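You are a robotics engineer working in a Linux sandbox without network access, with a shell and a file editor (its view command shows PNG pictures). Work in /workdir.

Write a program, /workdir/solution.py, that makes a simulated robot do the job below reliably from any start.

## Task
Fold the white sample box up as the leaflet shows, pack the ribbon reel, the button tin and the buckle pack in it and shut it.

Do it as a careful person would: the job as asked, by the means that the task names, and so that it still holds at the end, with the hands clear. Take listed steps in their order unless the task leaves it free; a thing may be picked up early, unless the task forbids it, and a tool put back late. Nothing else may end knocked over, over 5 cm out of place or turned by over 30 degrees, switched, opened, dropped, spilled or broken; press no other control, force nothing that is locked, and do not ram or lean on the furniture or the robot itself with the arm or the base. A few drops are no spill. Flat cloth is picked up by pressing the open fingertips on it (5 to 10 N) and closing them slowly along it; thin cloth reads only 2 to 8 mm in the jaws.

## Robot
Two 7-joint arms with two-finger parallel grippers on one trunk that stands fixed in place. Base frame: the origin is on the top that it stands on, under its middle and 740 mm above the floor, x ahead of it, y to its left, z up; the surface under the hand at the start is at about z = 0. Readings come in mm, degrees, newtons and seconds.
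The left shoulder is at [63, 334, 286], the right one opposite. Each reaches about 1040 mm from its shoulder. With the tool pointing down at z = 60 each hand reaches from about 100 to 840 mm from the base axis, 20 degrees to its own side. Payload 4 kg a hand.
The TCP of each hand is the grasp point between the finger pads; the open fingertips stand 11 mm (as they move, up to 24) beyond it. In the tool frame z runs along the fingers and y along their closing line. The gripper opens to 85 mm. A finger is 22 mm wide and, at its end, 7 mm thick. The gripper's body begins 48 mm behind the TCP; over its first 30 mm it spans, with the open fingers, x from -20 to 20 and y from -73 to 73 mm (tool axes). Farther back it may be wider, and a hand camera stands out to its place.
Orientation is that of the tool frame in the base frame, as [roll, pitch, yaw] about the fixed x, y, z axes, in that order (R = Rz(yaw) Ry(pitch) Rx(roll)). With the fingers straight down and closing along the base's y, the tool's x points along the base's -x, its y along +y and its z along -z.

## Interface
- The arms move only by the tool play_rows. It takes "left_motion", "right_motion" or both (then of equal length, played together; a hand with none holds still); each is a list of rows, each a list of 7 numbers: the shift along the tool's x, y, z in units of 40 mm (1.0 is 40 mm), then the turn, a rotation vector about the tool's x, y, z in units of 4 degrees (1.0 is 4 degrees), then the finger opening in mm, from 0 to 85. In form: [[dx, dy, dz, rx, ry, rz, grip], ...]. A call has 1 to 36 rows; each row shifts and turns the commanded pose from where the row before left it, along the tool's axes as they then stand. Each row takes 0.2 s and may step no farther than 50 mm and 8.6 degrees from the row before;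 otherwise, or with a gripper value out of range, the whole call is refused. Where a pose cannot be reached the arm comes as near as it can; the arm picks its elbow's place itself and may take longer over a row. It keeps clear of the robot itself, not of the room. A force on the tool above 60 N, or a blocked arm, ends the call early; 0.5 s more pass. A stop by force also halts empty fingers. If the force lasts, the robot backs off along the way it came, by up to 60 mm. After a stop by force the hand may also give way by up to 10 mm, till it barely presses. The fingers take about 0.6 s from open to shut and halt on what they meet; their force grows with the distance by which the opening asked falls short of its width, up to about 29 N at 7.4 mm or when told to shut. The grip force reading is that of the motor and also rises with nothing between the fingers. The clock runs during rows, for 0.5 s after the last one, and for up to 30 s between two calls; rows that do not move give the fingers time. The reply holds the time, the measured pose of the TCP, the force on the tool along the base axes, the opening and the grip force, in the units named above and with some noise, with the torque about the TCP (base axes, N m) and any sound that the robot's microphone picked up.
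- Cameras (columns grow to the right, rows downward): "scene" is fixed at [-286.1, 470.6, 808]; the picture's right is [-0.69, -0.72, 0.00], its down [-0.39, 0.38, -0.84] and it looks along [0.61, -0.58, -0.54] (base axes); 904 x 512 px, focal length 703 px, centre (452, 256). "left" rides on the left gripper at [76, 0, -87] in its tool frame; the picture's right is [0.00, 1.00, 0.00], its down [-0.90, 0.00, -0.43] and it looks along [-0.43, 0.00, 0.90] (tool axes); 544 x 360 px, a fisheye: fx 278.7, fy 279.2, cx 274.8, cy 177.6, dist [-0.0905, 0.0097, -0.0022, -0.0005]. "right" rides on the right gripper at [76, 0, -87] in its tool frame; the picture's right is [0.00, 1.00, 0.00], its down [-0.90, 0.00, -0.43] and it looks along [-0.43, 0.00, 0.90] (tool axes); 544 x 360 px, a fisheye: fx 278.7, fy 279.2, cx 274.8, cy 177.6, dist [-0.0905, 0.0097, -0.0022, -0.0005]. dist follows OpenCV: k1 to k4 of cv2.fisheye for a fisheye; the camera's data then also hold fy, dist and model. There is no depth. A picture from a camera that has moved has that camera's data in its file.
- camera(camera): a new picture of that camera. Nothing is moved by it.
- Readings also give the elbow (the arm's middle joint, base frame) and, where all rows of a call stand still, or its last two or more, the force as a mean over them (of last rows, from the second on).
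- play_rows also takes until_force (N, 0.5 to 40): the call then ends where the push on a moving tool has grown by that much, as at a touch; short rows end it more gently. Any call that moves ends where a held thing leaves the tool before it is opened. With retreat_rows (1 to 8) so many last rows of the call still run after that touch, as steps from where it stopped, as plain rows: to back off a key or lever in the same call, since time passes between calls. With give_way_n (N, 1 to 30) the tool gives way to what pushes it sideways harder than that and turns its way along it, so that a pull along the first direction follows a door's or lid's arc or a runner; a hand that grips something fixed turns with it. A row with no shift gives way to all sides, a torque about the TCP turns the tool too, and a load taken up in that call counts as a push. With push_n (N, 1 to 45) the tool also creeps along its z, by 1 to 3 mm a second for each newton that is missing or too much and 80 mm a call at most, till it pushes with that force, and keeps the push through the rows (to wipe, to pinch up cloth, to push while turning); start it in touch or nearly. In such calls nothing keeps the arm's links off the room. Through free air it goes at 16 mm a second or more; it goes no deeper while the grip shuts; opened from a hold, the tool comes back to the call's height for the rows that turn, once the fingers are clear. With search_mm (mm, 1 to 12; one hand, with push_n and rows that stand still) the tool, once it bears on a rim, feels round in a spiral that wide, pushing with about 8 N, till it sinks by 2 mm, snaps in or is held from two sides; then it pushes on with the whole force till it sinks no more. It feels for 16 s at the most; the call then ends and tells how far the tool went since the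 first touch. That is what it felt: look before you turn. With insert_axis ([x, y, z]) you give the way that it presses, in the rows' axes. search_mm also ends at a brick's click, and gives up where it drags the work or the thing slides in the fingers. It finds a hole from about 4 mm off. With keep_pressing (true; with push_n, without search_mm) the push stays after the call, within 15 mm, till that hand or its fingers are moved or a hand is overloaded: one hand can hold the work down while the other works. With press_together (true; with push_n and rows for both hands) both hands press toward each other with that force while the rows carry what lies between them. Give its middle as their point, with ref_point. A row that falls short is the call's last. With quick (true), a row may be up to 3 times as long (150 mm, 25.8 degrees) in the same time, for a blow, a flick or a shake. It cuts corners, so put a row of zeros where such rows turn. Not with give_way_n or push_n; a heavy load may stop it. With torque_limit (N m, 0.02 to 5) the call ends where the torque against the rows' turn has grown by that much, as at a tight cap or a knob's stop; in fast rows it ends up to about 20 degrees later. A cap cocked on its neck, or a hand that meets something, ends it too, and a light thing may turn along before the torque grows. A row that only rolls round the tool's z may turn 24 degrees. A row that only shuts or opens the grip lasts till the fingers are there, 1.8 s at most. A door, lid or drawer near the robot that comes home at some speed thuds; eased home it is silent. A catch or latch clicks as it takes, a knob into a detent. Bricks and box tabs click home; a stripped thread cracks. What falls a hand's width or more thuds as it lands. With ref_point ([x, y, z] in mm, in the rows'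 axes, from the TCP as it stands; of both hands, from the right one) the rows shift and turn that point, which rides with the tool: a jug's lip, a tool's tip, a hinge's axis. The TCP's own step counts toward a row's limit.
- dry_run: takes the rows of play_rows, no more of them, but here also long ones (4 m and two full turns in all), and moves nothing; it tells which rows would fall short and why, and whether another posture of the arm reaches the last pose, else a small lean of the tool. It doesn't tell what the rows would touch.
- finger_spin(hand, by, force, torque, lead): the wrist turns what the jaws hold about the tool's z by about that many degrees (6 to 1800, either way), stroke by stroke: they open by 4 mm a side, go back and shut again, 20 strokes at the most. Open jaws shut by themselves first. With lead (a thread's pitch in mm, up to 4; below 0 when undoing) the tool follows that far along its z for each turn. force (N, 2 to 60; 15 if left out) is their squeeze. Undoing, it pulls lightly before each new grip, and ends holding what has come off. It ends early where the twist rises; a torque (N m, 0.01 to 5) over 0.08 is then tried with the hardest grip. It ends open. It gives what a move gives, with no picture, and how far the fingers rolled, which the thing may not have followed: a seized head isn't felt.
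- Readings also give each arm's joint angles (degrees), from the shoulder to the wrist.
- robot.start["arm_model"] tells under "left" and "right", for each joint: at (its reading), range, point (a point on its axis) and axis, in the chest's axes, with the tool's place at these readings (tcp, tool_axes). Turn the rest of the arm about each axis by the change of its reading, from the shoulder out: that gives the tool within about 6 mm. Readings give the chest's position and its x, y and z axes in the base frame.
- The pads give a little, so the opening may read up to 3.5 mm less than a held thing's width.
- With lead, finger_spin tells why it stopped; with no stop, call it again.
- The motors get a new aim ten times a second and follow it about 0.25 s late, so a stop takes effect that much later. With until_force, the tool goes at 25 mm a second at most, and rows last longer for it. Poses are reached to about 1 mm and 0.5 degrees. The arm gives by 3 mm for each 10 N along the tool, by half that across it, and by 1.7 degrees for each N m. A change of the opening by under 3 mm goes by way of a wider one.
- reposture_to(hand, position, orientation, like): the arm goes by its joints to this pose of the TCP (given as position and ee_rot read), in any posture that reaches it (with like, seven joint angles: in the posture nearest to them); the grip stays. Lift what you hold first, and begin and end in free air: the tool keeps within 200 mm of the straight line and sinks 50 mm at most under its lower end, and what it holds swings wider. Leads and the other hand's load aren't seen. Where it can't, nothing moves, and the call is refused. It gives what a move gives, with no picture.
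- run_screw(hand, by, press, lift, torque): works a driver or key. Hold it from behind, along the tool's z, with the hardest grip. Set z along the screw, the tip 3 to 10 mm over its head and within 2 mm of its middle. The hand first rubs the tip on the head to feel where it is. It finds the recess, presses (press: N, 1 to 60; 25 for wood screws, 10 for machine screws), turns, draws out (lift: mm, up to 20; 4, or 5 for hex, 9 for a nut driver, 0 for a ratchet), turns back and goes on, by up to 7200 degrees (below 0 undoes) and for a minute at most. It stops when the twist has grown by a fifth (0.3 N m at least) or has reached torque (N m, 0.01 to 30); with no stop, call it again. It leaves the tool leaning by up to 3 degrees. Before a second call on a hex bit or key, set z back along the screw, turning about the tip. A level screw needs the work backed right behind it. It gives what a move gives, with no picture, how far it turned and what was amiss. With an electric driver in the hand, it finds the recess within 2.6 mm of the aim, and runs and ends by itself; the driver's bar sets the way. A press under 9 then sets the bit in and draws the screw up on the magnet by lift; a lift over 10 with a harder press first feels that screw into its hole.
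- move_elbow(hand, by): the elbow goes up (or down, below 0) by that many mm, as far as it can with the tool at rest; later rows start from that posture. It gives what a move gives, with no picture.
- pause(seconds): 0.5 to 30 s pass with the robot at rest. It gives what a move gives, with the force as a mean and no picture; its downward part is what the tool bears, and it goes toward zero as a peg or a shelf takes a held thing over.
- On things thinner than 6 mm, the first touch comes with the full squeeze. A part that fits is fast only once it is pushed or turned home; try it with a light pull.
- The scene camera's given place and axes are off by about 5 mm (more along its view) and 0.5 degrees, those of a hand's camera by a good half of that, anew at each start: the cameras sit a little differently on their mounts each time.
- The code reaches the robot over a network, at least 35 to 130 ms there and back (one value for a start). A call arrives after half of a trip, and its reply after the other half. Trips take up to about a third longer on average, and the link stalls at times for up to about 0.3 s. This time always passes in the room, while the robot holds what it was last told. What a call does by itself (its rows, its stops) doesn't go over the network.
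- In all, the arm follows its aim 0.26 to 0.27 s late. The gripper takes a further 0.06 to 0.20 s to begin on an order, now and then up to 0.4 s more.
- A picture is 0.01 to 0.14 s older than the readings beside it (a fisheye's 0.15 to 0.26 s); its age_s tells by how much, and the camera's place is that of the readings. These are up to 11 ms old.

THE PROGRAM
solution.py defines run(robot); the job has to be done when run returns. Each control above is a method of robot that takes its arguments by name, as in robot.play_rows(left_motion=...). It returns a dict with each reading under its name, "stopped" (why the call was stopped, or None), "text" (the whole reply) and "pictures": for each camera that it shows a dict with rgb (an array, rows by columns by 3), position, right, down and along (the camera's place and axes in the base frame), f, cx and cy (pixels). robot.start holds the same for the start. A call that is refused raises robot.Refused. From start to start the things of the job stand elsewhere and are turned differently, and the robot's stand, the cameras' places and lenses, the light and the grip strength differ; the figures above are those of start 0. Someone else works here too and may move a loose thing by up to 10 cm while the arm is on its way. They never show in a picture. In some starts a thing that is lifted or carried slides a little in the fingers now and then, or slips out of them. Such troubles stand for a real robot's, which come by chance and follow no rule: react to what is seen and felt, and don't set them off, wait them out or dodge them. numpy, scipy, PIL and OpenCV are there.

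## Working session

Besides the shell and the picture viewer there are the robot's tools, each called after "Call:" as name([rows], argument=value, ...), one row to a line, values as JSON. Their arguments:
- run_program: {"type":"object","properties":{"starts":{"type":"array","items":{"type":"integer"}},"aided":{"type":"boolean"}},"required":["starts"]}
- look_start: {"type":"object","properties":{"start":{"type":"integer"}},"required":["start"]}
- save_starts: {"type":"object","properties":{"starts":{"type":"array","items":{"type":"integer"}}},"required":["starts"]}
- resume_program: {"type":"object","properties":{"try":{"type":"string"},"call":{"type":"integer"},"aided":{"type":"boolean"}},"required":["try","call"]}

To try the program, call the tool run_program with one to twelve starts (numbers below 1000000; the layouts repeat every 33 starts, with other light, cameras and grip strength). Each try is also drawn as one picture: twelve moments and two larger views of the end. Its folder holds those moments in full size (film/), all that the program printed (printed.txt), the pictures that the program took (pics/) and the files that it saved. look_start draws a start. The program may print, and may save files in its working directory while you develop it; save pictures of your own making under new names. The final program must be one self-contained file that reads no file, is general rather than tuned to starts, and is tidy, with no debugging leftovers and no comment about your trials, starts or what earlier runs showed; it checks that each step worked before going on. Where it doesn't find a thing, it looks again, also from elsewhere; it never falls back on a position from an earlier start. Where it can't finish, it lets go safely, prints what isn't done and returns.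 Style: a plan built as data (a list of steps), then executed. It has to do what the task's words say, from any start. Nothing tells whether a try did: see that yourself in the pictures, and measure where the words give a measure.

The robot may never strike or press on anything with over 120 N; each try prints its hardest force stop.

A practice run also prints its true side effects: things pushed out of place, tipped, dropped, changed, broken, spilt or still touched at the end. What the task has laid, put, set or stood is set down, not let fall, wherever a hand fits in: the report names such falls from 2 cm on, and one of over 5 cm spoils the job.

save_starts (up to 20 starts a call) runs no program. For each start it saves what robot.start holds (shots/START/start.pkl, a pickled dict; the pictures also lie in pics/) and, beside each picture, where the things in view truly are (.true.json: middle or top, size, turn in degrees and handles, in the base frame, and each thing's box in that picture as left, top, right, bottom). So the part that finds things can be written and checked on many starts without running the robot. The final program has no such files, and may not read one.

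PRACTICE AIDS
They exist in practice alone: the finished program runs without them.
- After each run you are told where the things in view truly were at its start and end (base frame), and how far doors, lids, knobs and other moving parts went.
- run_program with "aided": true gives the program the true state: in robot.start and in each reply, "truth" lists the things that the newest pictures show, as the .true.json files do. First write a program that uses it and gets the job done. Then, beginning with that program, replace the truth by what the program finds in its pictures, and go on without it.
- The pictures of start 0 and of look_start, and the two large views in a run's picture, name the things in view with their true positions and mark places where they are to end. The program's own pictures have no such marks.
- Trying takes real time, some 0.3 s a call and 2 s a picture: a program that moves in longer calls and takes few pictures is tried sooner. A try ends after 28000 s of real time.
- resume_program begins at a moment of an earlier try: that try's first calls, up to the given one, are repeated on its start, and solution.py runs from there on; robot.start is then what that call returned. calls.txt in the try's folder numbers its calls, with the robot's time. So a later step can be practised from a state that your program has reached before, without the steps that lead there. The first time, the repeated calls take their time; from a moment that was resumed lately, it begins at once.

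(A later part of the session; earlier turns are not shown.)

```bash
cd /workdir/dev; cat e_plan.py
```

```text
# ---------------------------------------------------------------- the plan

class Step:
    """What is done to which part, the ways for the working hand and for the one that holds the box down,
    the creases' angles on the way, the angles afterwards and those that the card may spring back to."""

    def __init__(self, stage, action, name, ways=(), holds=(), through=(), result=(), states=()):
        self.stage, self.action, self.name = stage, action, name
        self.ways, self.holds, self.through, self.result, self.states = ways, holds, through, dict(result), states
        self.swept, self.troubles = np.zeros((0, 3)), 0

    def __str__(self):
        return f"{self.action.replace('_', ' ')}: {self.name}"


def raised(angles, variants=({},)):
    """The card that stands off the table in any of some variants of the creases' angles."""
    card = np.vstack([card_points({**angles, **variant}) for variant in variants])
    return card[card[:, 2] > 8]


def make_plan():
    """The steps in order.  Those of one stage may be taken in any order.  The flap is bent less than the
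    other panels, as it is its spring against the front wall that keeps the lid shut."""
    def holds(*points):
        return hold_ways([vec(x, y, CARD) for x, y in points])

    def bending(name, *angles):
        return [{name: a} for a in angles]

    def square(*names):
        return dict.fromkeys(names, 90)

    floor = holds((0, 0), (0, 50), (0, -50), (-45, 0), (45, 0))
    rear = holds((0, 50), (-40, 50), (40, 50))
    lid = holds((0, 220), (0, 170), (0, 265), (-45, 220), (45, 220))
    ears = [name for name in PANELS if "ear" in name]
    rolling = [dict(front=a, top=15, inner=10) for a in (0, 25, 50, 80)]
    front_states = bending("front", 0, 8, 16, 24, 32, 41, 50, 60) + [square("front", "top", "inner")]
    lid_states = [dict(back=b, lid=l) for b in range(0, 89, 8) for l in range(-8, max(b, 32) + 9, 8)]
    plan = [
        *(Step(1, "fold", f"{s} side", fold_ways(f"{s} side", (0, -40, 40), 161), floor,
               bending(f"{s} side", 30, 60, 90, 115, 140, 165), {f"{s} side": 92, f"{s} front ear": -42, f"{s} back ear": -42})
          for s in HANDS),
        *(Step(2, "tuck_in", ear, ear_ways(ear), floor, bending(ear, -42, 0, 45, 90), {ear: 84}) for ear in ears),
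        Step(3, "curl", "front", curl_ways(), rear, rolling, dict(front=50, top=53, inner=0), front_states),
        Step(4, "lock", "front", lock_ways(), rear, rolling,
             square("front", "top", "inner", "left side", "right side", "left front ear", "right front ear"), front_states),
        *(Step(5, "fold", f"{s} wing", fold_ways(f"{s} wing", (0, -25, 25), 170), lid,
               bending(f"{s} wing", 30, 60, 90, 115, 140, 165), {f"{s} wing": 96}) for s in HANDS),
        Step(5, "fold", "flap", fold_ways("flap", (0, -40, 40), 116), lid, bending("flap", 30, 60, 90, 115), {"flap": 66}),
        Step(6, "swing_up", "back", swing_ways(), holds(*product((0, -45, 45), (-35, -10))),
             bending("back", 17, 34, 51, 68), dict(back=17, lid=0, flap=63), lid_states),
        *(Step(7 + i, "pack", name, states=lid_states) for i, name in enumerate(THINGS)),
        Step(10, "shut", "lid", push_ways(), guide_ways(),
             bending("back", 40, 65) + [dict(back=90, lid=a, flap=68) for a in (0, 20, 35, 52)],
             square("back", "lid", "flap", "left wing", "right wing", "left back ear", "right back ear"), lid_states),
    ]
    for step in plan:
        angles = {name: a for s in plan if s.stage <= step.stage and s is not step for name, a in s.result.items()}
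        if step.through:
            states = np.array([card_points({**angles, **variant}, BORDERS) for variant in step.through])
            step.swept = states[(np.ptp(states, axis=0).max(1) > 5) & (states[..., 2] > 8)]
            if step.action != "shut":
                step.holds = clear_of(step.holds, raised(angles, step.through))
    return plan


# ---------------------------------------------------------------- choosing hands, ways and the box's place

def shortfall(value, wanted):
    """What it costs to have less room than wanted; with none at all it can't be done."""
    return np.where(value > 0, 4 * np.clip(1 - value / wanted, 0, 1) ** 2, np.inf)


def rate(hand, ways, pose, room, skip=0):
    """For a hand and the ways' frame at pose: (cost, way, balls of the arm) of those that can be done, best first."""
    ways = [way for way in ways if hand in way.hands]
    if not ways:
        return []
    sizes = np.array([len(way.P) for way in ways])
    joints, elbow, _ = posture(hand, place(pose, np.vstack([w.P for w in ways])), spin(pose[2]) @ np.vstack([w.R for w in ways]))
    cost = vec(*[w.cost for w in ways]) + shortfall(np.minimum.reduceat(joints, sizes.cumsum() - sizes), 30)
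    live = np.isfinite(cost)
    if not live.any():
        return []
    ways, elbow, sizes = [w for w, ok in zip(ways, live) if ok], elbow[live.repeat(sizes)], sizes[live]
    balls = arm_centres(hand, place(pose, np.vstack([w.centres for w in ways])), elbow)
    footing = np.where(balls[:, :2, 2] < 21, room.on_table(balls[:, :2]) + 5, np.inf).min(1)
    margins = np.minimum(room.clearance(balls, skip), footing) - 10
    cost = cost[live] + shortfall(np.minimum.reduceat(margins, sizes.cumsum() - sizes), 30)
    rated = zip(cost, ways, np.split(balls, sizes.cumsum()[:-1]))
    return sorted((entry for entry in rated if np.isfinite(entry[0])), key=lambda entry: entry[0])


def choose(step, pose, room, held=None, roughly=False):
    """The cheapest (cost, working hand, way, hold) for a step; held = (hand, hold) costs less, as it is there."""
    best = (np.inf, None, None, None)
    if (room.look_up(room.space, place(pose, step.swept)) < 4).any():
        return best
    for hand in HANDS:
        strokes = rate(hand, step.ways, pose, room)[:4 if roughly else None]
        if not strokes or strokes[0][0] >= best[0]:
            continue
        if not step.holds:
            best = (strokes[0][0], hand, strokes[0][1], None)
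            continue
        holds = rate(other(hand), step.holds[::len(step.holds) // 90 + 1 if roughly else 1], pose, room)
        if held and held[0] != hand and held[1] in step.holds:
            holds += [(-3, hold, balls) for _, hold, balls in rate(held[0], [held[1]], pose, room)]
        hold_costs, hold_balls = vec(*[h[0] for h in holds]), np.array([h[2][-1] for h in holds])
        for cost, way, balls in strokes:
            hopeful = np.flatnonzero(cost + hold_costs < best[0])
            for some in np.array_split(hopeful, len(hopeful) // 20 + 1):
                some = some[cost + hold_costs[some] < best[0]]
                if len(some):
                    total = cost + hold_costs[some] + shortfall(ball_gap(hold_balls[some], ARM_RADII, balls, ARM_RADII) - 25, 30)
                    if total.min() < best[0]:
                        best = (total.min(), hand, way, holds[some[total.argmin()]][1])
    return best


def worth(steps, pose, room):
    """What is gained with the box at pose: by the next steps that can be done there, and a little by later ones."""
    gain, last_stage = 0.0, np.inf
    for step in steps:
        if step.stage > last_stage and gain == 0:
            break
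        cost = choose(step, pose, room, roughly=True)[0]
        gain += max(GAIN - cost, 0) * (1 if step.stage <= last_stage else 0.3)
        if cost >= GAIN:
            last_stage = min(last_stage, step.stage)
    return gain


GAIN = 10.0
GRID_STEP, GRID_CELLS = vec(20, 20, 5), np.array([26, 26, 36])
BORNE = np.c_[np.vstack([oblong(150, 130), [(0, 150)]]), np.zeros(5)]


def slides(pose, angles, room, turning):
    """The poses that the box can be slid to, the effort of each and the index of the pose before it.
    On the way it may overhang the table's edge by more than where it is left."""
    cells = GRID_CELLS * (1, 1, turning)
    shape = 2 * cells + 1
    poses = pose + (np.indices(shape).reshape(3, -1).T - cells) * GRID_STEP
    start = len(poses) // 2
    card = np.vstack([np.unique(np.round(card_points(angles, BORDERS) / 3) * 3, axis=0), np.c_[oblong(70, 70), [10] * 4]])
    support = room.on_table(place_each(poses, BORNE)).min(1)
    margin = support + 35
    for some in np.array_split(np.r_[start, np.flatnonzero(margin > 0)], 40):
        margin[some] = np.minimum(margin[some], room.card_clearance(poses[some], card))
    away = np.linalg.norm((poses - pose) / GRID_STEP, axis=1)
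    free = margin > np.minimum(8, margin[start] - 3 + 2 * away)
    effort = 1 + 4 * np.clip(1 - np.minimum(margin, support) / 35, 0, 2) ** 2
    index = np.pad(np.where(free, np.arange(len(poses)), -1).reshape(shape), 1, constant_values=-1)
    graph = sparse.csr_matrix((len(poses), len(poses)))
    for move in list(product((-1, 0, 1), repeat=3))[:13]:
        a, b = index.ravel(), np.roll(index, move, (0, 1, 2)).ravel()
        a, b = a[(a >= 0) & (b >= 0)], b[(a >= 0) & (b >= 0)]
        graph += sparse.csr_matrix(((effort[a] + effort[b]) / 2 * np.linalg.norm(move), (a, b)), graph.shape)
    total, before = dijkstra(graph, directed=False, indices=start, return_predecessors=True)
    return poses, np.where((support > 8) | (away == 0), total, np.inf), before


def best_slide(steps, pose, angles, room, random):
    """The legs by which to slide the box to the best place for the next steps; or None, if it is best left.
    With no wall to take it by, it is dragged just so far that one can be put up."""
    grips = wall_ways(angles)
    poses, effort, before = slides(pose, angles, room, bool(grips))
    within = np.flatnonzero(np.isfinite(effort))
    tree, values = cKDTree(poses[within] / GRID_STEP), {}

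    def value(at, bother):
        gain = worth(steps, at, room) if grips else max(worth([step], at, room) for step in steps[:2])
        return gain - bother if gain > 0 else -np.inf

    def weigh(nodes):
        values.update({n: value(poses[n], 4 + effort[n] / 12 if grips else 1 + effort[n] / 3) for n in set(nodes) - set(values)})

    def best_nodes(count):
        return sorted(values, key=values.get, reverse=True)[:count]

    likely = 1 / (effort[within] + 10)
    for _ in range(4):
        weigh(random.choice(within, 300, p=likely / likely.sum()))
        if np.isfinite(max(values.values())):
            break
    for spread in (4, 3, 2, 1.5, 1):
        around = poses[best_nodes(5)].repeat(7, 0) / GRID_STEP
        weigh(within[tree.query(around + spread * random.normal(size=around.shape))[1]])
    staying = value(pose, 0)
    grips = grips or hold_ways([vec(x, y, CARD) for x, y in product((0, -40, 40), (70, 30, 0))], (0, 12))
    for node in best_nodes(25):
        path = [node]
        while before[path[-1]] >= 0:
            path.append(before[path[-1]])
        path = poses[path[::-1]]
        path[1:-1] = (path[:-2] + 2 * path[1:-1] + path[2:]) / 4
        legs = values[node] > staying and cut_up(path, grips, angles, room)
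        if legs:
            return legs
    return None


def cut_up(path, grips, angles, room):
    """Cuts a path of the box into legs (hand, grip, poses of the box), each as long as one grip lasts."""
    grips = clear_of(grips, card_points(angles), 3, 6)
    costs = {}
    for hand, grip in product(HANDS, grips):
        P, R = place_each(path, grip.P[-1:])[:, 0], spin(path[:, 2]) @ grip.R[-1]
        joints, elbow, _ = posture(hand, P, R)
        margin = room.clearance(arm_centres(hand, place_each(path, grip.centres[-1]), elbow)) - 10
        costs[hand, grip] = grip.cost + shortfall(joints - 8, 30) + shortfall(margin, 30)
    legs, at = [], 0
    while at < len(path) - 1:
        def gain(key):
            worst = np.maximum.accumulate(costs[key][at:])
            gains = np.arange(len(worst)) + 5 * (np.arange(len(worst)) == len(worst) - 1) - 2 * worst
            return gains[1:].max(), at + 1 + gains[1:].argmax()
        key = max(costs, key=gain)
        value, end = gain(key)
        if not np.isfinite(value):
            return None
        legs.append((*key, path[at:end + 1]))
        at = end
    return legs


SLOTS = {"ribbon reel": vec(-44, -9, CARD), "button tin": vec(44, -9, CARD), "buckle pack": vec(0, 40, CARD)}


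def carry_ways(name, thing, base, around, card, room):
    """Ways to set a thing down in the box, each with a way to pick it up, in its own frame, at the same lean.
    around are points of the base frame and card points of the box frame to keep clear of."""
    half = THINGS[name].max(0)
    round_ = len(THINGS[name]) > 4
    ways = []
    for hand, lean, across in product(HANDS, (0, -18, 18, -34, 34), (0,) if round_ else (0, 1)):
        gap = min(2 * half[across] + 24, 85)
        yaws = np.arange(0, 360, 15) if round_ else vec(90, 270) + 90 * across
        picks = [grip_way(base * Z, yaw, lean, gap, abs(lean) / 12 + 2.5 * across) for yaw in yaws]
        for cost, pick, _ in rate(hand, clear_of(picks, unplace(thing, around), 2), thing, room, 6)[:1]:
            ways += [grip_way(SLOTS[name], yaw, lean, 2 * half[across] + 10, cost + abs(sin(yaw)) * round_, hands=[hand], pick=pick)
                     for yaw in (np.arange(0, 360, 45) if round_ else vec(0, 180) + 90 * across)]
    return clear_of(ways, card, 2)


def thing_points(name, pose, base):
    outline = THINGS[name]
    rim = np.vstack([along([*a, 0], [*b, 0], 6) for a, b in zip(outline, np.roll(outline, -1, 0))])
    return place(pose, np.vstack([rim + (base + h) * Z for h in (6, THING_HEIGHT)]))
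```

```bash
cd /workdir/dev; cat a_core.py
```

```text
"""Folds the white sample box, packs the three trimmings in it and shuts it.

Lengths are in mm, angles in degrees, forces in N.  The box frame has its origin on the table
under the middle of the box's floor, y toward the lid and z up.
"""
import re
import time
from itertools import product

import cv2
import numpy as np
from scipy import ndimage, sparse
from scipy.sparse.csgraph import dijkstra
from scipy.spatial import cKDTree
from scipy.spatial.distance import cdist
from scipy.spatial.transform import Rotation

X, Y, Z = np.eye(3)
HANDS = ("left", "right")


class Trouble(Exception):
    """A step did not come out as it should."""


# ---------------------------------------------------------------- geometry

def vec(*values):
    return np.array(values, float)


def unit(v):
    return v / np.linalg.norm(v, axis=-1, keepdims=True)


def sin(a):
    return np.sin(np.radians(a))


def cos(a):
    return np.cos(np.radians(a))


def bearing(v):
    return np.degrees(np.arctan2(v[..., 1], v[..., 0]))


def heading(a):
    return np.stack([cos(a), sin(a), np.zeros_like(a, dtype=float)], -1)


def wrap(a):
    return (a + 180) % 360 - 180


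def turn(rotvec):
    return Rotation.from_rotvec(rotvec, degrees=True).as_matrix()


def spin(a):
    return turn(np.multiply.outer(a, Z))


def angle_between(R0, R1):
    return np.degrees(Rotation.from_matrix(R0.T @ R1).magnitude())


def downward(yaw, lean=np.zeros(3)):
    """A tool that points down with its x toward yaw; the wrist then leans by the level vector lean."""
    return turn(np.cross(Z, lean)) @ spin(yaw) @ np.diag([1.0, -1.0, -1.0])


def place(pose, points):
    """Points of a frame that lies on the table at pose = (x, y, yaw), in the base frame."""
    return points @ spin(pose[2]).T + vec(pose[0], pose[1], 0)


def place_each(poses, points):
    return points @ spin(poses[:, 2]).transpose(0, 2, 1) + poses[:, None] * vec(1, 1, 0)


def unplace(pose, points):
    return (points - vec(pose[0], pose[1], 0)) @ spin(pose[2])


def segment_distance(points, a, b):
    d = points - a
    t = np.clip(d @ (b - a) / ((b - a) @ (b - a)), 0, 1)
    return np.linalg.norm(d - t[..., None] * (b - a), axis=-1)


def along(a, b, step):
    return np.linspace(a, b, max(2, int(np.ceil(np.linalg.norm(np.subtract(b, a)) / step)) + 1))


def inside(polygon, points):
    """Whether the points lie in a convex polygon."""
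    edges = np.roll(polygon, -1, 0) - polygon
    d = points[..., None, :2] - polygon
    side = edges[:, 0] * d[..., 1] - edges[:, 1] * d[..., 0]
    return (side >= 0).all(-1) | (side <= 0).all(-1)


def both_sides(*right_half):
    return [*right_half, *[(-x, y) for x, y in right_half[::-1]]]


def oblong(width, length):
    return np.array(both_sides((width / 2, -length / 2), (width / 2, length / 2)))


def oblong_distance(outline, points):
    beyond = abs(points[..., :2]) - outline.max(0)
    return np.linalg.norm(np.maximum(beyond, 0), axis=-1) + np.minimum(beyond.max(-1), 0)


def disc(width):
    return width / 2 * heading(np.arange(0, 360, 15))[:, :2]


# ---------------------------------------------------------------- the box

CARD = 3.0
HALF_W, HALF_D, WALL = 96.5, 86.6, 51.0
EAR_Y, LID_HALF_W, LID_Y, FLAP_Y = 83.2, 92.1, 137.6, 300.5
TOP_Y, INNER_Y, INNER_END = -137.6, -144.4, -192.3


def blank_panels():
    """name: (parent, point of the crease, direction from the crease into the panel, outline), as cut."""
    panels = {
        "floor": (None, None, None, both_sides((HALF_W, -HALF_D), (HALF_W, HALF_D))),
        "front": ("floor", -HALF_D * Y, -Y, both_sides((HALF_W, TOP_Y), (HALF_W, -HALF_D))),
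        "top": ("front", TOP_Y * Y, -Y, both_sides((92.5, INNER_Y), (92.5, TOP_Y))),
        "inner": ("top", INNER_Y * Y, -Y, both_sides((90, INNER_END), (93.8, INNER_Y))),
        "back": ("floor", HALF_D * Y, Y, both_sides((95, HALF_D), (95, LID_Y))),
        "lid": ("back", LID_Y * Y, Y, both_sides((LID_HALF_W, LID_Y), (LID_HALF_W, FLAP_Y))),
        "flap": ("lid", FLAP_Y * Y, Y, both_sides((88, FLAP_Y), (75.5, 343.3))),
    }
    for s, hand in ((-1, "left"), (1, "right")):
        def mirrored(*points, ys=1):
            return [(s * x, ys * y) for x, y in points]
        panels[hand + " side"] = ("floor", s * HALF_W * X, s * X,
                                  mirrored((HALF_W, -EAR_Y), (147.3, -EAR_Y), (147.3, EAR_Y), (HALF_W, EAR_Y)))
        panels[hand + " wing"] = ("lid", s * LID_HALF_W * X + 231 * Y, s * X,
                                  mirrored((LID_HALF_W, 142), (103, 147), (118, 163), (128, 180), (134.7, 193),
                                           (134.7, 277.5), (LID_HALF_W, 295)))
        for ys, end in ((-1, "front"), (1, "back")):
            panels[f"{hand} {end} ear"] = (hand + " side", ys * EAR_Y * Y, ys * Y,
                                           mirrored((98.5, EAR_Y), (145.4, EAR_Y), (145.4, 123), (135.7, 141.3),
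                                                    (98.5, 141.3), ys=ys))
    return {name: (*p[:3], np.array(p[3], float)) for name, p in panels.items()}


PANELS = blank_panels()


def panel_frames(angles):
    """For each panel, (R, t) that takes its flat points to the box frame with the creases at these angles."""
    frames = {"floor": (np.eye(3), np.zeros(3))}
    for name, (parent, point, outward, _) in PANELS.items():
        if parent:
            R0, t0 = frames[parent]
            R = turn(np.cross(outward, Z) * angles.get(name, 0))
            pivot = point + CARD / 2 * Z
            frames[name] = (R0 @ R, R0 @ (pivot - R @ pivot) + t0)
    return frames


def panel_samples(outline, step=12):
    rim = np.vstack([along(a, b, step) for a, b in zip(outline, np.roll(outline, -1, 0))])
    lo, hi = outline.min(0), outline.max(0)
    grid = np.mgrid[lo[0]:hi[0]:step, lo[1]:hi[1]:step].reshape(2, -1).T
    flat = np.vstack([rim, grid[inside(outline, grid)]])
    return np.c_[flat, np.full(len(flat), CARD / 2)]


SAMPLES = {name: panel_samples(panel[3]) for name, panel in PANELS.items()}
BORDERS = {name: np.vstack([along([*a, CARD / 2], [*b, CARD / 2], 25)[1:] for a, b in zip(outline, np.roll(outline, -1, 0))])
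           for name, (*_, outline) in PANELS.items()}


def card_points(angles, samples=SAMPLES):
    """Points all over the card, or along the panels' borders, in the box frame."""
    return np.vstack([samples[name] @ R.T + t for name, (R, t) in panel_frames(angles).items()])


# ---------------------------------------------------------------- the robot's shape and reach

UPPER_ARM, FOREARM, WRIST_TO_TCP = 420.8, 314.3, 309.5
SHOULDER = {"left": vec(60, 330, 285.7), "right": vec(60, -330, 285.7)}
POLE = [(vec(0, 0, 0), vec(0, 0, 40), 52), (vec(-80, 0, 105), vec(52, 0, 105), 34),
        (vec(0, 0, 110), vec(-250, 0, 1060), 32)]
FEET = [(s * vec(1, 1, 0), s + 10 * Z, 50) for s in SHOULDER.values()]
FIXED_BALLS = np.array([(*p, r) for a, b, r in POLE + FEET for p in along(a, b, r)])


def other(hand):
    return HANDS[1 - HANDS.index(hand)]


def tip_length(gap):
    """How far the fingertips stand beyond the TCP."""
    return np.interp(gap, (0, 20, 40, 60, 85), (24, 24.2, 22.8, 18.8, 11.2))


def hand_balls(gap):
    """Balls (x, y, z, radius) that cover a hand, in the tool frame; the fingers' come first."""
    tip, y = tip_length(gap), gap / 2
    pairs = [(0, y + 3, tip - 10, 11), (0, y + 5, tip - 28, 12), (0, y + 12, tip - 48, 17),
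             (0, 28 + 0.7 * y, tip - 68, 19), (0, 44 + 0.25 * y, -64 - 0.25 * y, 20), (0, 18, -74, 26),
             (56, 28, -152, 25)]
    singles = [(0, 0, -112, 41), (-42, 0, -102, 22), (80, 0, -100, 23), (52, 0, -112, 14),
               (0, 0, -150, 39), (0, 0, -190, 39), (0, 0, -230, 39), (0, 0, -268, 42), (0, 0, -WRIST_TO_TCP, 50)]
    return np.array([(x, s * y, z, r) for x, y, z, r in pairs for s in (1, -1)] + singles)


def hand_centres(P, R, gap):
    """Centres (n, balls, 3) of a hand's balls at n poses."""
    gaps = np.broadcast_to(gap, len(P))
    kinds, index = np.unique(gaps, return_inverse=True)
    local = np.array([hand_balls(g)[:, :3] for g in kinds])[index]
    return P[:, None] + local @ R.transpose(0, 2, 1)


HAND_RADII = hand_balls(0)[:, 3]
FOREARM_AT, UPPER_AT = vec(0.17, 0.34, 0.5, 0.67, 0.84, 1.0), vec(0.15, 0.3, 0.45, 0.6, 0.75, 0.88)
ARM_RADII = np.r_[HAND_RADII, 44, 44, 46, 48, 50, 58, np.full(6, 52)]


def arm_centres(hand, centres, elbow):
    """Adds the balls of the forearm and the upper arm to those of a hand."""
    wrist, shoulder = centres[:, -1], SHOULDER[hand]
    return np.concatenate([centres, wrist[:, None] + FOREARM_AT[:, None] * (elbow - wrist)[:, None],
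                           shoulder + UPPER_AT[:, None] * (elbow - shoulder)[:, None]], 1)


def posture(hand, P, R):
    """The elbow-up posture at n poses: the room left to the joints' ends (as mm), the elbow, the last joint."""
    axis = R[:, :, 2]
    reach = P - WRIST_TO_TCP * axis - SHOULDER[hand]
    d = np.linalg.norm(reach, axis=1)
    toward = reach / d[:, None]
    hinge = unit(np.cross(Z, toward))
    first = np.clip((UPPER_ARM ** 2 - FOREARM ** 2 + d ** 2) / (2 * d), 0, UPPER_ARM)
    upper = first[:, None] * toward + np.sqrt(UPPER_ARM ** 2 - first ** 2)[:, None] * np.cross(toward, hinge)
    forearm = unit(reach - upper)
    bend = np.degrees(np.arccos(np.clip((forearm * axis).sum(1), -1, 1)))
    wrist_hinge = np.cross(forearm, axis)
    wrist_hinge = unit(wrist_hinge * np.sign((wrist_hinge * hinge).sum(1))[:, None] + 0.1 * hinge)
    roll = np.degrees(np.arctan2((wrist_hinge * R[:, :, 0]).sum(1), -(wrist_hinge * R[:, :, 1]).sum(1)))
    room = np.min([722 - d, d - 246, 3 * (115 - bend), 1.5 * (170 - abs(roll)), 2 * (170 - abs(bearing(reach))),
                   np.hypot(reach[:, 0], reach[:, 1]) - 120], 0)
    return room, SHOULDER[hand] + upper, roll


def arm_balls(hand, poses):
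    """Centres of the whole arm's balls at poses (p, R, gap)."""
    P, R, gaps = (np.array(column) for column in zip(*poses))
    return arm_centres(hand, hand_centres(P, R, gaps), posture(hand, P, R)[1])


def to_chart(hand, P, R):
    """Poses as (bearing, radius and height of the wrist, lean out and across, roll): straight lines
    in these terms keep the tool pointing down and never wind the wrist past its end."""
    wrist = P - WRIST_TO_TCP * R[:, :, 2] - SHOULDER[hand] * vec(1, 1, 0)
    azimuth = bearing(wrist)
    local = spin(-azimuth) @ R
    up = -local[:, :, 2]
    lean = np.degrees(np.arccos(np.clip(up[:, 2], -1, 1)))[:, None] * heading(bearing(up))
    roll = bearing((turn(-np.cross(Z, lean)) @ local)[:, :, 0])
    return np.c_[azimuth, np.hypot(wrist[:, 0], wrist[:, 1]), wrist[:, 2], lean[:, :2], roll]


def from_chart(hand, C):
    R = spin(C[:, 0]) @ downward(C[:, 5], np.c_[C[:, 3:5], np.zeros(len(C))])
    wrist = SHOULDER[hand] * vec(1, 1, 0) + C[:, 1:2] * heading(C[:, 0]) + C[:, 2:3] * Z
    return wrist + WRIST_TO_TCP * R[:, :, 2], R


CHART_SCALE = vec(8, 1, 1, 5.5, 5.5, 3)
OPEN_AIR = (-160, 240, 380, -15, -15, -150), (160, 660, 900, 15, 15, 150)
TUCKED_IN = (-160, 222, 420, 10, -8, -150), (160, 240, 480, 20, 8, 150)


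TABLE, BOARD, BOARD_HEIGHT = oblong(1500, 800), oblong(100, 280), 9.0
LEAFLET_W, LEAFLET_TOP, LEAFLET_HEEL = 420, vec(0, 135, 265), vec(0, 193, 0)
THING_HEIGHT, CLUTTER_HEIGHT = 18.5, 110.0


class Room:
    """Distances to what the arms and the box must keep clear of.  The wall is behind the table's +y edge."""

    STEP, CORNER, CELLS = 12.0, vec(-840, -1200, 0), (166, 201, 76)

    def __init__(self, table, leaflet, board, clutter):
        self.table, self.board = table, board
        grid = np.moveaxis(np.indices(self.CELLS), 0, -1) * self.STEP + self.CORNER
        ground, z = grid[:, :, :1], grid[:1, :1, :, 2]
        wall = TABLE[:, 1].max() + 5 - unplace(table, ground)[..., 1]
        low = [(oblong_distance(BOARD, unplace(board, ground)), BOARD_HEIGHT + THING_HEIGHT),
               (cKDTree(clutter).query(ground)[0] - 10, CLUTTER_HEIGHT)]
        q = unplace(leaflet, grid)
        aside = np.maximum(abs(q[..., 0]) - LEAFLET_W / 2, 0)
        q[..., 0] = 0
        tent = np.hypot(aside, np.min([segment_distance(q, np.zeros(3), end) for end in (LEAFLET_TOP, LEAFLET_HEEL)], 0)) - 5
        self.plan = np.min([wall, tent[:, :, :1], *(d for d, _ in low)], 0)[..., 0]
        self.space = np.minimum(tent, wall)
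        for d, height in low:
            self.space = np.minimum(self.space, np.hypot(np.maximum(d, 0), np.maximum(z - height, 0)))
        for a, b, r in POLE + FEET:
            self.space = np.minimum(self.space, segment_distance(grid, a, b) - r)

    def look_up(self, field, points):
        cells = np.moveaxis((points - self.CORNER) / self.STEP, -1, 0)[:field.ndim]
        return ndimage.map_coordinates(field, cells, order=1, mode="nearest")

    def clearance(self, centres, skip=0):
        """Of whole arms (n, balls, 3), but for their first balls and the root of the upper arm."""
        keep = np.r_[skip:len(ARM_RADII) - len(UPPER_AT), -3, -2, -1]
        return (self.look_up(self.space, centres[:, keep]) - ARM_RADII[keep]).min(1)

    def card_clearance(self, poses, card):
        """Of points of the box at many poses.  Flat card passes under the robot's feet."""
        flat = card[:, 2] < CARD + 2
        return np.hstack([self.look_up(self.plan, place_each(poses, card[flat])),
                          self.look_up(self.space, place_each(poses, card[~flat]))]).min(1)

    def on_table(self, points):
        """How far the points lie within the table's edges."""
        return -oblong_distance(TABLE, unplace(self.table, points))


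def ball_gap(a, radii_a, b, radii_b):
    """Least gap of each of n sets of balls a (n, k, 3) to all the balls b (..., m, 3)."""
    b = b.reshape(-1, 3)
    d = cdist(a.reshape(-1, 3), b) - np.resize(radii_b, len(b))
    return (d.min(1).reshape(a.shape[:2]) - radii_a).min(1)


def connect(start, goal, advance, sample):
    """A path between two points, found by growing a tree from each; or None.
    advance(a, b) tells how far one gets from a straight toward b."""
    trees = [[start]], [[goal]]
    for i in range(800):
        aim, branches = sample(), {}
        for side in (i % 2, 1 - i % 2):
            near = min(trees[side], key=lambda branch: np.linalg.norm(branch[-1] - aim))
            aim = advance(near[-1], aim)
            branches[side] = near + [aim]
            trees[side].append(branches[side])
        if branches[0][-1] is branches[1][-1]:
            break
    else:
        return None
    points = branches[0] + branches[1][-2::-1]
    points = [point for a, b in zip(points, points[1:]) for point in along(a, b, 120)[1:]]
    path = [start]
    while points:
        far = next((k for k in range(len(points) - 1, 0, -1) if advance(path[-1], points[k]) is points[k]), 0)
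        path, points = path + [points[far]], points[far + 1:]
    return path


# ---------------------------------------------------------------- moving the arms

class Arms:
    """The robot's controls, in terms of poses in the base frame."""

    def __init__(self, robot):
        self.robot = robot
        self.reply = robot.start
        self.gap = {hand: 85.0 for hand in HANDS}
        self.carried, self.clicks = None, 0
        self.random = np.random.default_rng(0)

    def call(self, control, **arguments):
        self.reply = getattr(self.robot, control)(**arguments)
        self.clicks += str(self.reply.get("heard")).count("click")

    def pose(self, hand):
        return (vec(*self.reply[hand + "_position"]),
                Rotation.from_euler("xyz", self.reply[hand + "_ee_rot"], degrees=True).as_matrix())

    def force(self, hand):
        return vec(*self.reply[hand + "_contact_force"])

    def chart(self, hand):
        return to_chart(hand, *(part[None] for part in self.pose(hand)))[0]

    def centres(self, hand):
        p, R = self.pose(hand)
        return arm_centres(hand, hand_centres(p[None], R[None], self.gap[hand]), vec(*self.reply[hand + "_elbow"])[None])

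    def rows(self, hand, poses, step, twist):
        """The rows that lead through the poses, each with the pose that it ends at."""
        p, R = self.pose(hand)
        rows = []
        for p1, R1, *gap in poses:
            self.gap[hand] = float(gap[0]) if gap else self.gap[hand]
            rotvec = Rotation.from_matrix(R.T @ R1).as_rotvec(degrees=True)
            n = int(np.ceil(max(np.linalg.norm(p1 - p) / step, np.linalg.norm(rotvec) / twist, 1)))
            shift = (p1 - p) / n
            for _ in range(n):
                row = [*(R.T @ shift / 40).tolist(), *(rotvec / n / 4).tolist(), self.gap[hand]]
                p, R = p + shift, R @ turn(rotvec / n)
                rows.append((row, (p, R, self.gap[hand])))
        return rows

    def play(self, hand, poses, step=48, twist=8.4, push=None, **options):
        """Moves through poses (p, R) or (p, R, gap); push is a force (base frame) to keep up meanwhile.
        Returns whether a stop ended the move.  Card that slides off an empty hand doesn't stop it."""
        while poses:
            if push is not None:
                options.update(push_n=float(np.linalg.norm(push)), insert_axis=unit(push @ self.pose(hand)[1]).tolist())
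            rows, ends = zip(*self.rows(hand, poses, step, twist))
            self.call("play_rows", **{hand + "_motion": list(rows[:36])}, **options)
            stop, done = self.reply["stopped"], 36
            if stop:
                if "left the tool" not in stop or self.carried:
                    return True
                done = max(1, int(re.search(r"row (\d+)", stop)[1]) - 1)
            poses = ends[done:]
        return False

    def move(self, hand, poses, **options):
        """The same, where nothing should stop the hand."""
        if self.play(hand, poses, **options) or np.linalg.norm(self.pose(hand)[0] - poses[-1][0]) > 25:
            raise Trouble(f"the {hand} hand was stopped on its way")

    def can_follow(self, hand, poses):
        """Asks the robot, with nothing moving, whether the hand gets to all these poses."""
        gap = self.gap[hand]
        rows = [row for row, _ in self.rows(hand, poses[::-1 - len(poses) // 36][::-1], 1000, 180)]
        self.gap[hand] = gap
        text = self.robot.dry_run(**{hand + "_motion": rows})["text"]
        return all(float(by) < 3 for by in re.findall(r"short by ([\d.]+) mm", text))

    def reach(self, hand, p, R, within=0.8):
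        """Goes straight to a pose and takes out the error that a long move leaves."""
        for _ in range(3):
            if np.linalg.norm(self.pose(hand)[0] - p) < within and angle_between(self.pose(hand)[1], R) < 1:
                return
            self.move(hand, [(p, R)])
        if np.linalg.norm(self.pose(hand)[0] - p) > within + 3:
            raise Trouble(f"the {hand} hand does not reach its pose")

    def raise_elbow(self, hand):
        """Brings the elbow back to where the plans take it to be."""
        highest = posture(hand, *(part[None] for part in self.pose(hand)))[1][0]
        if np.linalg.norm(highest - self.reply[hand + "_elbow"]) > 60:
            self.call("move_elbow", hand=hand, by=400)

    def travel(self, hand, route):
        """Follows a route in stretches, as the elbow lags on a long one.  Returns whether it got to the end."""
        for start in range(0, len(route), 12):
            stretch = route[start:start + 12]
            if self.play(hand, stretch) or np.linalg.norm(self.pose(hand)[0] - stretch[-1][0]) > 25:
                return False
            self.raise_elbow(hand)
        return True

    def shift(self, hand, by, **options):
        p, R = self.pose(hand)
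        return self.play(hand, [(p + by, R)], **options)

    def touch(self, hand, by, force=2.5):
        return self.shift(hand, by, step=5, until_force=force)

    def stay(self, hand, rows, **options):
        return self.play(hand, [self.pose(hand)] * rows, **options)

    def set_gap(self, hand, gap):
        if gap != self.gap[hand]:
            self.gap[hand] = float(gap)
            self.call("play_rows", **{hand + "_motion": [[0, 0, 0, 0, 0, 0, float(gap)]]})

    def close(self, hand):
        """Shuts the fingers and gives the width of what is between them."""
        self.gap[hand] = 0.0
        self.call("play_rows", **{hand + "_motion": [[0, 0, 0, 0, 0, 0, 0]]})
        return self.reply[hand + "_finger_gap"]

    def pause(self, hand, seconds):
        """Gives the mean force on a hand meanwhile."""
        self.call("pause", seconds=seconds)
        return vec(*self.reply[hand + "_mean force"])

    def picture(self, camera):
        return self.robot.camera(camera=camera)["pictures"][camera]

    def balls(self):
        """Balls (x, y, z, radius) that cover the whole robot."""
        return np.vstack([FIXED_BALLS, *(np.c_[self.centres(hand)[0], ARM_RADII] for hand in HANDS)])

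    def route(self, hand, p, R, gap, room, card, margin=22, behind=0):
        """Poses that lead the hand to (p, R), clear of the room, the card and the other arm; or None.
        The elbow gets no farther behind the shoulder than told, since there the arm may turn over into another posture."""
        others, tree = self.centres(other(hand)), cKDTree(card)
        widest = max(gap, self.gap[hand])

        def clearance(C):
            P, Rs = from_chart(hand, C)
            joints, elbow, _ = posture(hand, P, Rs)
            hands = [hand_centres(P, Rs, g) for g in {gap, widest}]
            arm = arm_centres(hand, hands[0], elbow)
            ahead = ((elbow - SHOULDER[hand]) * heading(C[:, 0])).sum(1) + margin + behind - 12
            return np.min([joints + margin, ahead, room.clearance(arm), ball_gap(arm, ARM_RADII, others, ARM_RADII) - 5]
                          + [(np.minimum(tree.query(h)[0], h[..., 2]) - HAND_RADII).min(1) for h in hands], 0)

        here = self.pose(hand)
        ends = to_chart(hand, np.array([here[0], p]), np.array([here[1], R])) * CHART_SCALE
        at_ends = np.minimum(clearance(ends / CHART_SCALE), margin) - 3

        def advance(a, b):
            C = along(a, b, 16)
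            blocked = clearance(C / CHART_SCALE) < np.minimum((at_ends + 0.15 * cdist(C, ends)).min(1), margin)
            return C[max(blocked.argmax() - 2, 0)] if blocked.any() else b

        def sample():
            kind = self.random.integers(3)
            if kind == 2:
                return ends[self.random.integers(2)] + self.random.normal(size=6) * 90 + 100 * np.eye(6)[2]
            return self.random.uniform(*(OPEN_AIR, TUCKED_IN)[kind]) * CHART_SCALE

        for rise in (0, 40, 90, 160, 250, 330):
            lifted = ends.copy()
            lifted[:, 2] = np.maximum(ends[:, 2], ends[:, 2].min() + rise)
            path = [ends[0], *lifted, ends[1]] if rise else list(ends)
            if all(advance(a, b) is b for a, b in zip(path, path[1:])):
                break
        else:
            path = connect(*ends, advance, sample) if at_ends[1] > -15 else None
        return path and self.thin_out(hand, np.array(path) / CHART_SCALE)

    @staticmethod
    def thin_out(hand, path):
        """Poses along a path of the chart, each as far from the last as one row goes."""
        poses = []
        for a, b in zip(path, path[1:]):
            P, R = from_chart(hand, along(a * CHART_SCALE, b * CHART_SCALE, 4) / CHART_SCALE)
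            last = 0
            for i in range(1, len(P)):
                if i == len(P) - 1 or np.linalg.norm(P[i + 1] - P[last]) > 47 or angle_between(R[last], R[i + 1]) > 8.2:
                    poses.append((P[i], R[i]))
                    last = i
        return poses
```

```bash
cd /workdir/dev; cat z_dev.py; cat mk.sh; cat seg.sh; cat ../tmp/rt.py; ls ../runs | tail -30
```

```text
# ================================================================ development glue
import pickle, base64, traceback, sys
np.set_printoptions(precision=1, suppress=True, linewidth=220)
SHORT = {"front wall": "front", "wall top": "top", "inner wall": "inner", "back wall": "back", "lid flap": "flap",
         "left lid wing": "left wing", "right lid wing": "right wing", "": "box"}
LOG, LOOKS, DEV = open("log.txt", "w"), [], {}
def log(*a): print(*a, file=LOG, flush=True)
def abbr(n): return ''.join(w[0] for w in n.split()) if ' ' in n else n


class Spy:
    def __init__(self, robot, count=0):
        self.r, self.count, self.T, self.Refused, self.start, self.told, self.pics = robot, count, {}, robot.Refused, robot.start, {}, []
        self.keep(robot.start)

    def keep(self, reply):
        self.seen = set()
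        for t in reply.get("truth") or []:
            n = t["name"].replace("white sample box", "").strip()
            self.T[SHORT.get(n, n)] = t
            self.seen.add(SHORT.get(n, n))

    def true_box(self):
        b = self.T.get("box")
        return vec(*b["centre"][:2], b["yaw"]) if b else None

    def __getattr__(self, name):
        def call(**k):
            reply = getattr(self.r, name)(**k)
            self.count += 1
            self.keep(reply)
            if name == "dry_run":
                if "short" in reply["text"] or not DEV.get("dry"): log("  DRY", reply["text"][:200]); DEV["dry"] = 1
                return reply
            if name == "camera":
                self.pics.append(self.count)
                return reply
            job = DEV["job"]; f = sys._getframe(1); names = []
            while f and len(names) < 3:
                if f.f_code.co_name not in ("play", "shift", "wrapped", "call"): names.append(f.f_code.co_name)
                f = f.f_back
            s = f"  [{self.count} t{reply['clock']:.0f}] {'<'.join(names[:2])}"
            for hand in HANDS:
                if hand + "_motion" in k or name == "pause" and not (job.held and job.held[0] == hand):
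                    F = vec(*reply.get(hand + "_mean force", reply[hand + "_contact_force"]))
                    s += f" {hand[0].upper()}{unplace(job.box, vec(*reply[hand + '_position']))} F{F @ spin(job.box[2])} g{reply[hand + '_finger_gap']:.0f}"
            off = [round(np.linalg.norm(posture(h, vec(*reply[h + '_position'])[None], Rotation.from_euler('xyz', reply[h + '_ee_rot'], degrees=True).as_matrix()[None])[1][0] - reply[h + '_elbow'])) for h in HANDS]
            if max(off) > 60 or name == "move_elbow": s += f" E{off[0]}/{off[1]}"
            for h in HANDS:
                if h + "_motion" in k or k.get("hand") == h:
                    q = vec(*reply[h + "_joint angles"])
                    if q[1] < 3 or abs(q[2]) > 45 or DEV.get("joints"): s += f" J{np.round(q).astype(int)}"
            if job.held: s += f" H{reply[job.held[0] + '_contact_force'][2]:.0f}"
            if reply.get("heard"): s += f" HEARD {reply['heard']}"
            if reply.get("stopped"): s += " touch" if "as was asked" in reply["stopped"] else " STOP " + reply["stopped"][:110]
            m = re.search(r"\(row[^)]*short[^)]*\)", reply["text"]) or re.search(r".{0,50}(short|could not|can't).{0,50}", reply["text"])
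            if m: s += " TEXT " + m[0][:90]; DEV["short"] = DEV.get("short", 0) + 1
            if "would meet" in reply["text"]:
                keep, job.arms.reply = job.arms.reply, reply
                a, b = (job.arms.centres(h)[0] for h in HANDS); job.arms.reply = keep
                G = cdist(a, b) - ARM_RADII - ARM_RADII[:, None]; s += f" BALLS {G.min():.0f} {np.unravel_index(G.argmin(), G.shape)}".replace("np.int64", "")
                s += " elbow off " + str([round(np.linalg.norm(posture(h, *(x[None] for x in (vec(*reply[h + '_position']), Rotation.from_euler('xyz', reply[h + '_ee_rot'], degrees=True).as_matrix())))[1][0] - reply[h + '_elbow'])) for h in HANDS])
            ch = {n: t["now"] for n, t in self.T.items() if "now" in t and abs(t["now"] - self.told.get(n, 0)) > 1.5}
            self.told.update(ch)
            s += " | " + " ".join(f"{abbr(n)}={a:.0f}" for n, a in ch.items())
            if "box" in self.seen:
                b = self.true_box()
                if np.abs(b - self.told.get("_", 0)).max() > 2.5: s += f" box{b}"; self.told["_"] = b
                if self.T["box"]["tilt"] > 1: s += f" tilt{self.T['box']['tilt']}"
            log(s)
            return reply
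        return call


def wrap_method(cls, name, before=None, after=None):
    plain = getattr(cls, name)
    def wrapped(self, *a, **k):
        token = before(self, *a, **k) if before else None
        try:
            out = plain(self, *a, **k)
        except (Trouble, Moved) as e:
            if not getattr(e, "told", 0): e.told = 1; log(f"!! {name}: {type(e).__name__} {e}"); DEV["troubles"].append(f"{DEV['spy'].count}:{DEV.get('step')}:{str(e)[:40] or 'moved'}")
            raise
        if after: after(self, out, token, *a, **k)
        return out
    setattr(cls, name, wrapped)


def before_fit(sight, views):
    spy = DEV["spy"]
    LOOKS.append(dict(count=spy.count, calls=[v.call for v in views], cams=[v.camera for v in views], balls=[v.balls for v in views], state=sight.state.copy(), spread=sight.spread.copy(),
                      green=dict(sight.table_green), T=dict(spy.T), seen=set(spy.seen), step=DEV.get("step")))
    return sight.box
def after_fit(sight, out, old, views):
    spy = DEV["spy"]; b = spy.true_box(); s = f"  fit@{spy.count} share {out[0]:.2f} n{out[1]} moved{sight.box - old} sd{np.sqrt(np.diag(sight.spread)[:3])}"
    if b is not None and "box" in spy.seen:
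        e = sight.box - b; e[2] = wrap(e[2]); s += f" ERR{e}"; DEV["err"].append(np.hypot(*e[:2]))
        s += " " + " ".join(f"{abbr(n)}:{a:.0f}/{spy.T[n]['now']:.0f}" for n, a in sight.angles.items() if n in spy.seen and abs(a - spy.T[n]["now"]) > 6)
    log(s)
wrap_method(Sight, "fit", before_fit, after_fit)
wrap_method(Sight, "favours", None, lambda s, out, t, *a: log(f"  favours {out:.2f}"))
wrap_method(Sight, "search", lambda s, *a: s.box, lambda s, out, t, *a: log(f"  search moved {s.box - t}"))
def after_likely(s, out, t, views, cands):
    if cands: log("  likeliest", out, "true", {n: round(DEV["spy"].T[n]["now"]) for n in cands[0] if n in DEV["spy"].T})
wrap_method(Sight, "likeliest", None, after_likely)
def after_thing(s, out, t, views, name, *a):
    T = DEV["spy"].T.get(name)
    log(f"  find {name}@{DEV['spy'].count} {out[0]} score {out[1]:.2f}", T and f"true {T['centre']} yaw {T['yaw']} tilt {T['tilt']}")
wrap_method(Sight, "find_thing", None, after_thing)
def after_view(v, out, t, camera, data, balls): v.call, v.balls = DEV["spy"].count, balls
wrap_method(View, "__init__", None, after_view)
def before_step(job, step):
    DEV["step"] = abbr(step.name) + step.action[0]; log(f"== {step} at call {DEV['spy'].count}, box {job.box}")
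for action in ("fold", "tuck_in", "curl", "lock", "swing_up", "shut", "pack"): wrap_method(Job, action, before_step)
def before_slide(job, legs):
    DEV["step"] = "slide"; DEV["slides"] += 1; log("== slide", *[f"{h} {g.P[-1]} {p[0]}->{p[-1]} ({len(p)})" for h, g, p in legs])
wrap_method(Job, "slide", before_slide)
def save_state(job, todo):
    spy = DEV["spy"]
    state = dict(count=spy.count, T=spy.T, clock=job.arms.reply['clock'], sight={k: v for k, v in job.sight.__dict__.items() if k != 'room'}, room=DEV["room"], angles=job.angles, loose=job.loose, packed=job.packed,
                 placed=job.placed, held=job.held and job.held[0], gap=job.arms.gap, todo=[str(s) for s in todo])
    pickle.dump(state, open(f"state{spy.count:04d}.pkl", "wb")); pickle.dump(LOOKS, open("looks.pkl", "wb"))
    if DEV.get("until") and DEV["until"](job, todo): raise SystemExit
wrap_method(Job, "next_step", save_state)
def keep_room(room, *a): DEV["room"] = a
wrap_method(Room, "__init__", keep_room)
final_run, plain_init, plain_survey, plain_plan = run, Job.__init__, Job.survey, make_plan


def run(robot):
    global make_plan
    def misfit(t):
        T, now = pickle.loads(base64.b64decode(STATE[t]))["T"], Spy(robot).T
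        return abs(t - robot.start["clock"]) / 10 + np.mean([np.linalg.norm(np.subtract(T[n]["centre"], now[n]["centre"])) for n in now if n in T and "centre" in T[n]] or [0])
    state = pickle.loads(base64.b64decode(STATE[min(STATE, key=misfit)])) if STATE and robot.start["clock"] > 1 else None
    spy = Spy(robot, state["count"] if state else 0)
    DEV.update(spy=spy, troubles=[], err=[0], slides=0)
    def init(job, robot):
        plain_init(job, robot); DEV["job"] = job
        if state:
            spy.T = {**state["T"], **spy.T}
            job.sight.__dict__.update(state["sight"]); job.room = job.sight.room = Room(*state["room"]); job.arms.gap = state["gap"]
            job.angles, job.loose, job.packed, job.placed = (state[k] for k in ("angles", "loose", "packed", "placed"))
            job.held = state["held"] and (state["held"], None)
            job.survey = lambda: None
    Job.__init__ = init
    if state: make_plan = lambda: [s for s in plain_plan() if str(s) in state["todo"] or s.name == "front" and "roll and lock: front" in state["todo"]]
    try:
        final_run(spy)
    except SystemExit:
        pass
    except Exception:
        log(traceback.format_exc()); print(traceback.format_exc()[-500:])
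    pickle.dump(LOOKS, open("looks.pkl", "wb"))
    print(f"calls {spy.count} t{DEV['job'].arms.reply['clock']:.0f} cpu{time.process_time():.0f} slides {DEV['slides']} maxerr {max(DEV['err']):.1f} short {DEV.get('short', 0)}", *DEV["troubles"][:8], sep="; ")
#!/bin/bash
# usage: mk.sh final | mk.sh [extra.py] [run_suffix@call ...]
cd /workdir
cat dev/a_core.py dev/d_sight.py dev/b_ways.py dev/e_plan.py dev/f_job.py > solution.py
if [ "$1" != final ]; then { cat dev/z_dev.py; echo; python3 dev/states.py "$@"; } >> solution.py; fi
python3 -c "import ast;ast.parse(open('solution.py').read())" && (python3 -m pyflakes solution.py 2>/dev/null | head); wc -c solution.py
#!/bin/bash
# seg.sh run_suffix from_pattern n [drop pattern]
d=$(ls -d /workdir/runs/*$1 | tail -1)
awk "/$2/,0" $d/log.txt | grep -vE "${4:-let_go|go<hover|come_down|park|stay<hold|hold<begin}" | sed -E 's/<work_through//; s/\[ +/[/g; s/ +/ /g; s/ t[0-9]+\]/]/; s/\. / /g; s/\.\]/]/g; s/ sd\[[^]]*\]//; s/stopped in row/row/; s/; the commanded pose.*one//' | cut -c1-${W:-170} | head -${3:-40}
exec(open('/workdir/dev/off.py').read())
exec(open('/workdir/dev/f_job.py').read())
class Fake:
    def __init__(s,tools):
        s.start={}
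        for h,(p,R) in tools.items():
            s.start[h+'_position']=p; s.start[h+'_ee_rot']=Rotation.from_matrix(R).as_euler('xyz',degrees=True); s.start[h+'_elbow']=posture(h,p[None],R[None])[1][0]
def job_at(suffix,count):
    d=run_dir(suffix); st=pickle.load(open(f'{d}/state{count:04d}.pkl','rb')); files=look_files(d); tools={}
    for k in sorted(files):
        if k<=count:
            h=files[k][:-4].split('_')[-1]
            if h in HANDS: tools[h]=tool_of(json.load(open(files[k][:-4]+'.json')))
    for h in tools: tools[h]=(tools[h][0],Rotation.from_matrix(tools[h][1]).as_matrix())
    job=Job(Fake(tools)); job.sight.__dict__.update(st['sight']); job.room=job.sight.room=Room(*st['room']); job.arms.gap=st['gap']
    job.angles,job.loose,job.packed,job.placed=(st[k] for k in ('angles','loose','packed','placed'))
    todo=[s for s in PLAN if str(s) in st['todo']]
    return job,todo
PLAN=make_plan()
def teleport(arms,hand,route):
    p,R=route[-1][:2]; arms.reply[hand+'_position']=p; arms.reply[hand+'_ee_rot']=Rotation.from_matrix(R).as_euler('xyz',degrees=True); arms.reply[hand+'_elbow']=posture(hand,p[None],R[None])[1][0]
    if len(route[-1])>2: arms.gap[hand]=route[-1][2]
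    if VERBOSE: print('  ',hand,len(route),arms.chart(hand))
    return True
VERBOSE=True
Arms.travel=teleport; Arms.reach=lambda *a:None
070_start55
071_start36
072_start36
073_start33
074_start33
075_start55
076_start55
077_start55
078_start55
079_start37
079_start40
079_start44
079_start47
079_start51
079_start54
079_start64
079_start88
080_start39
080_start40
080_start41
080_start45
080_start46
080_start47
080_start48
080_start51
080_start52
080_start53
080_start56
080_start64
081_start40
```

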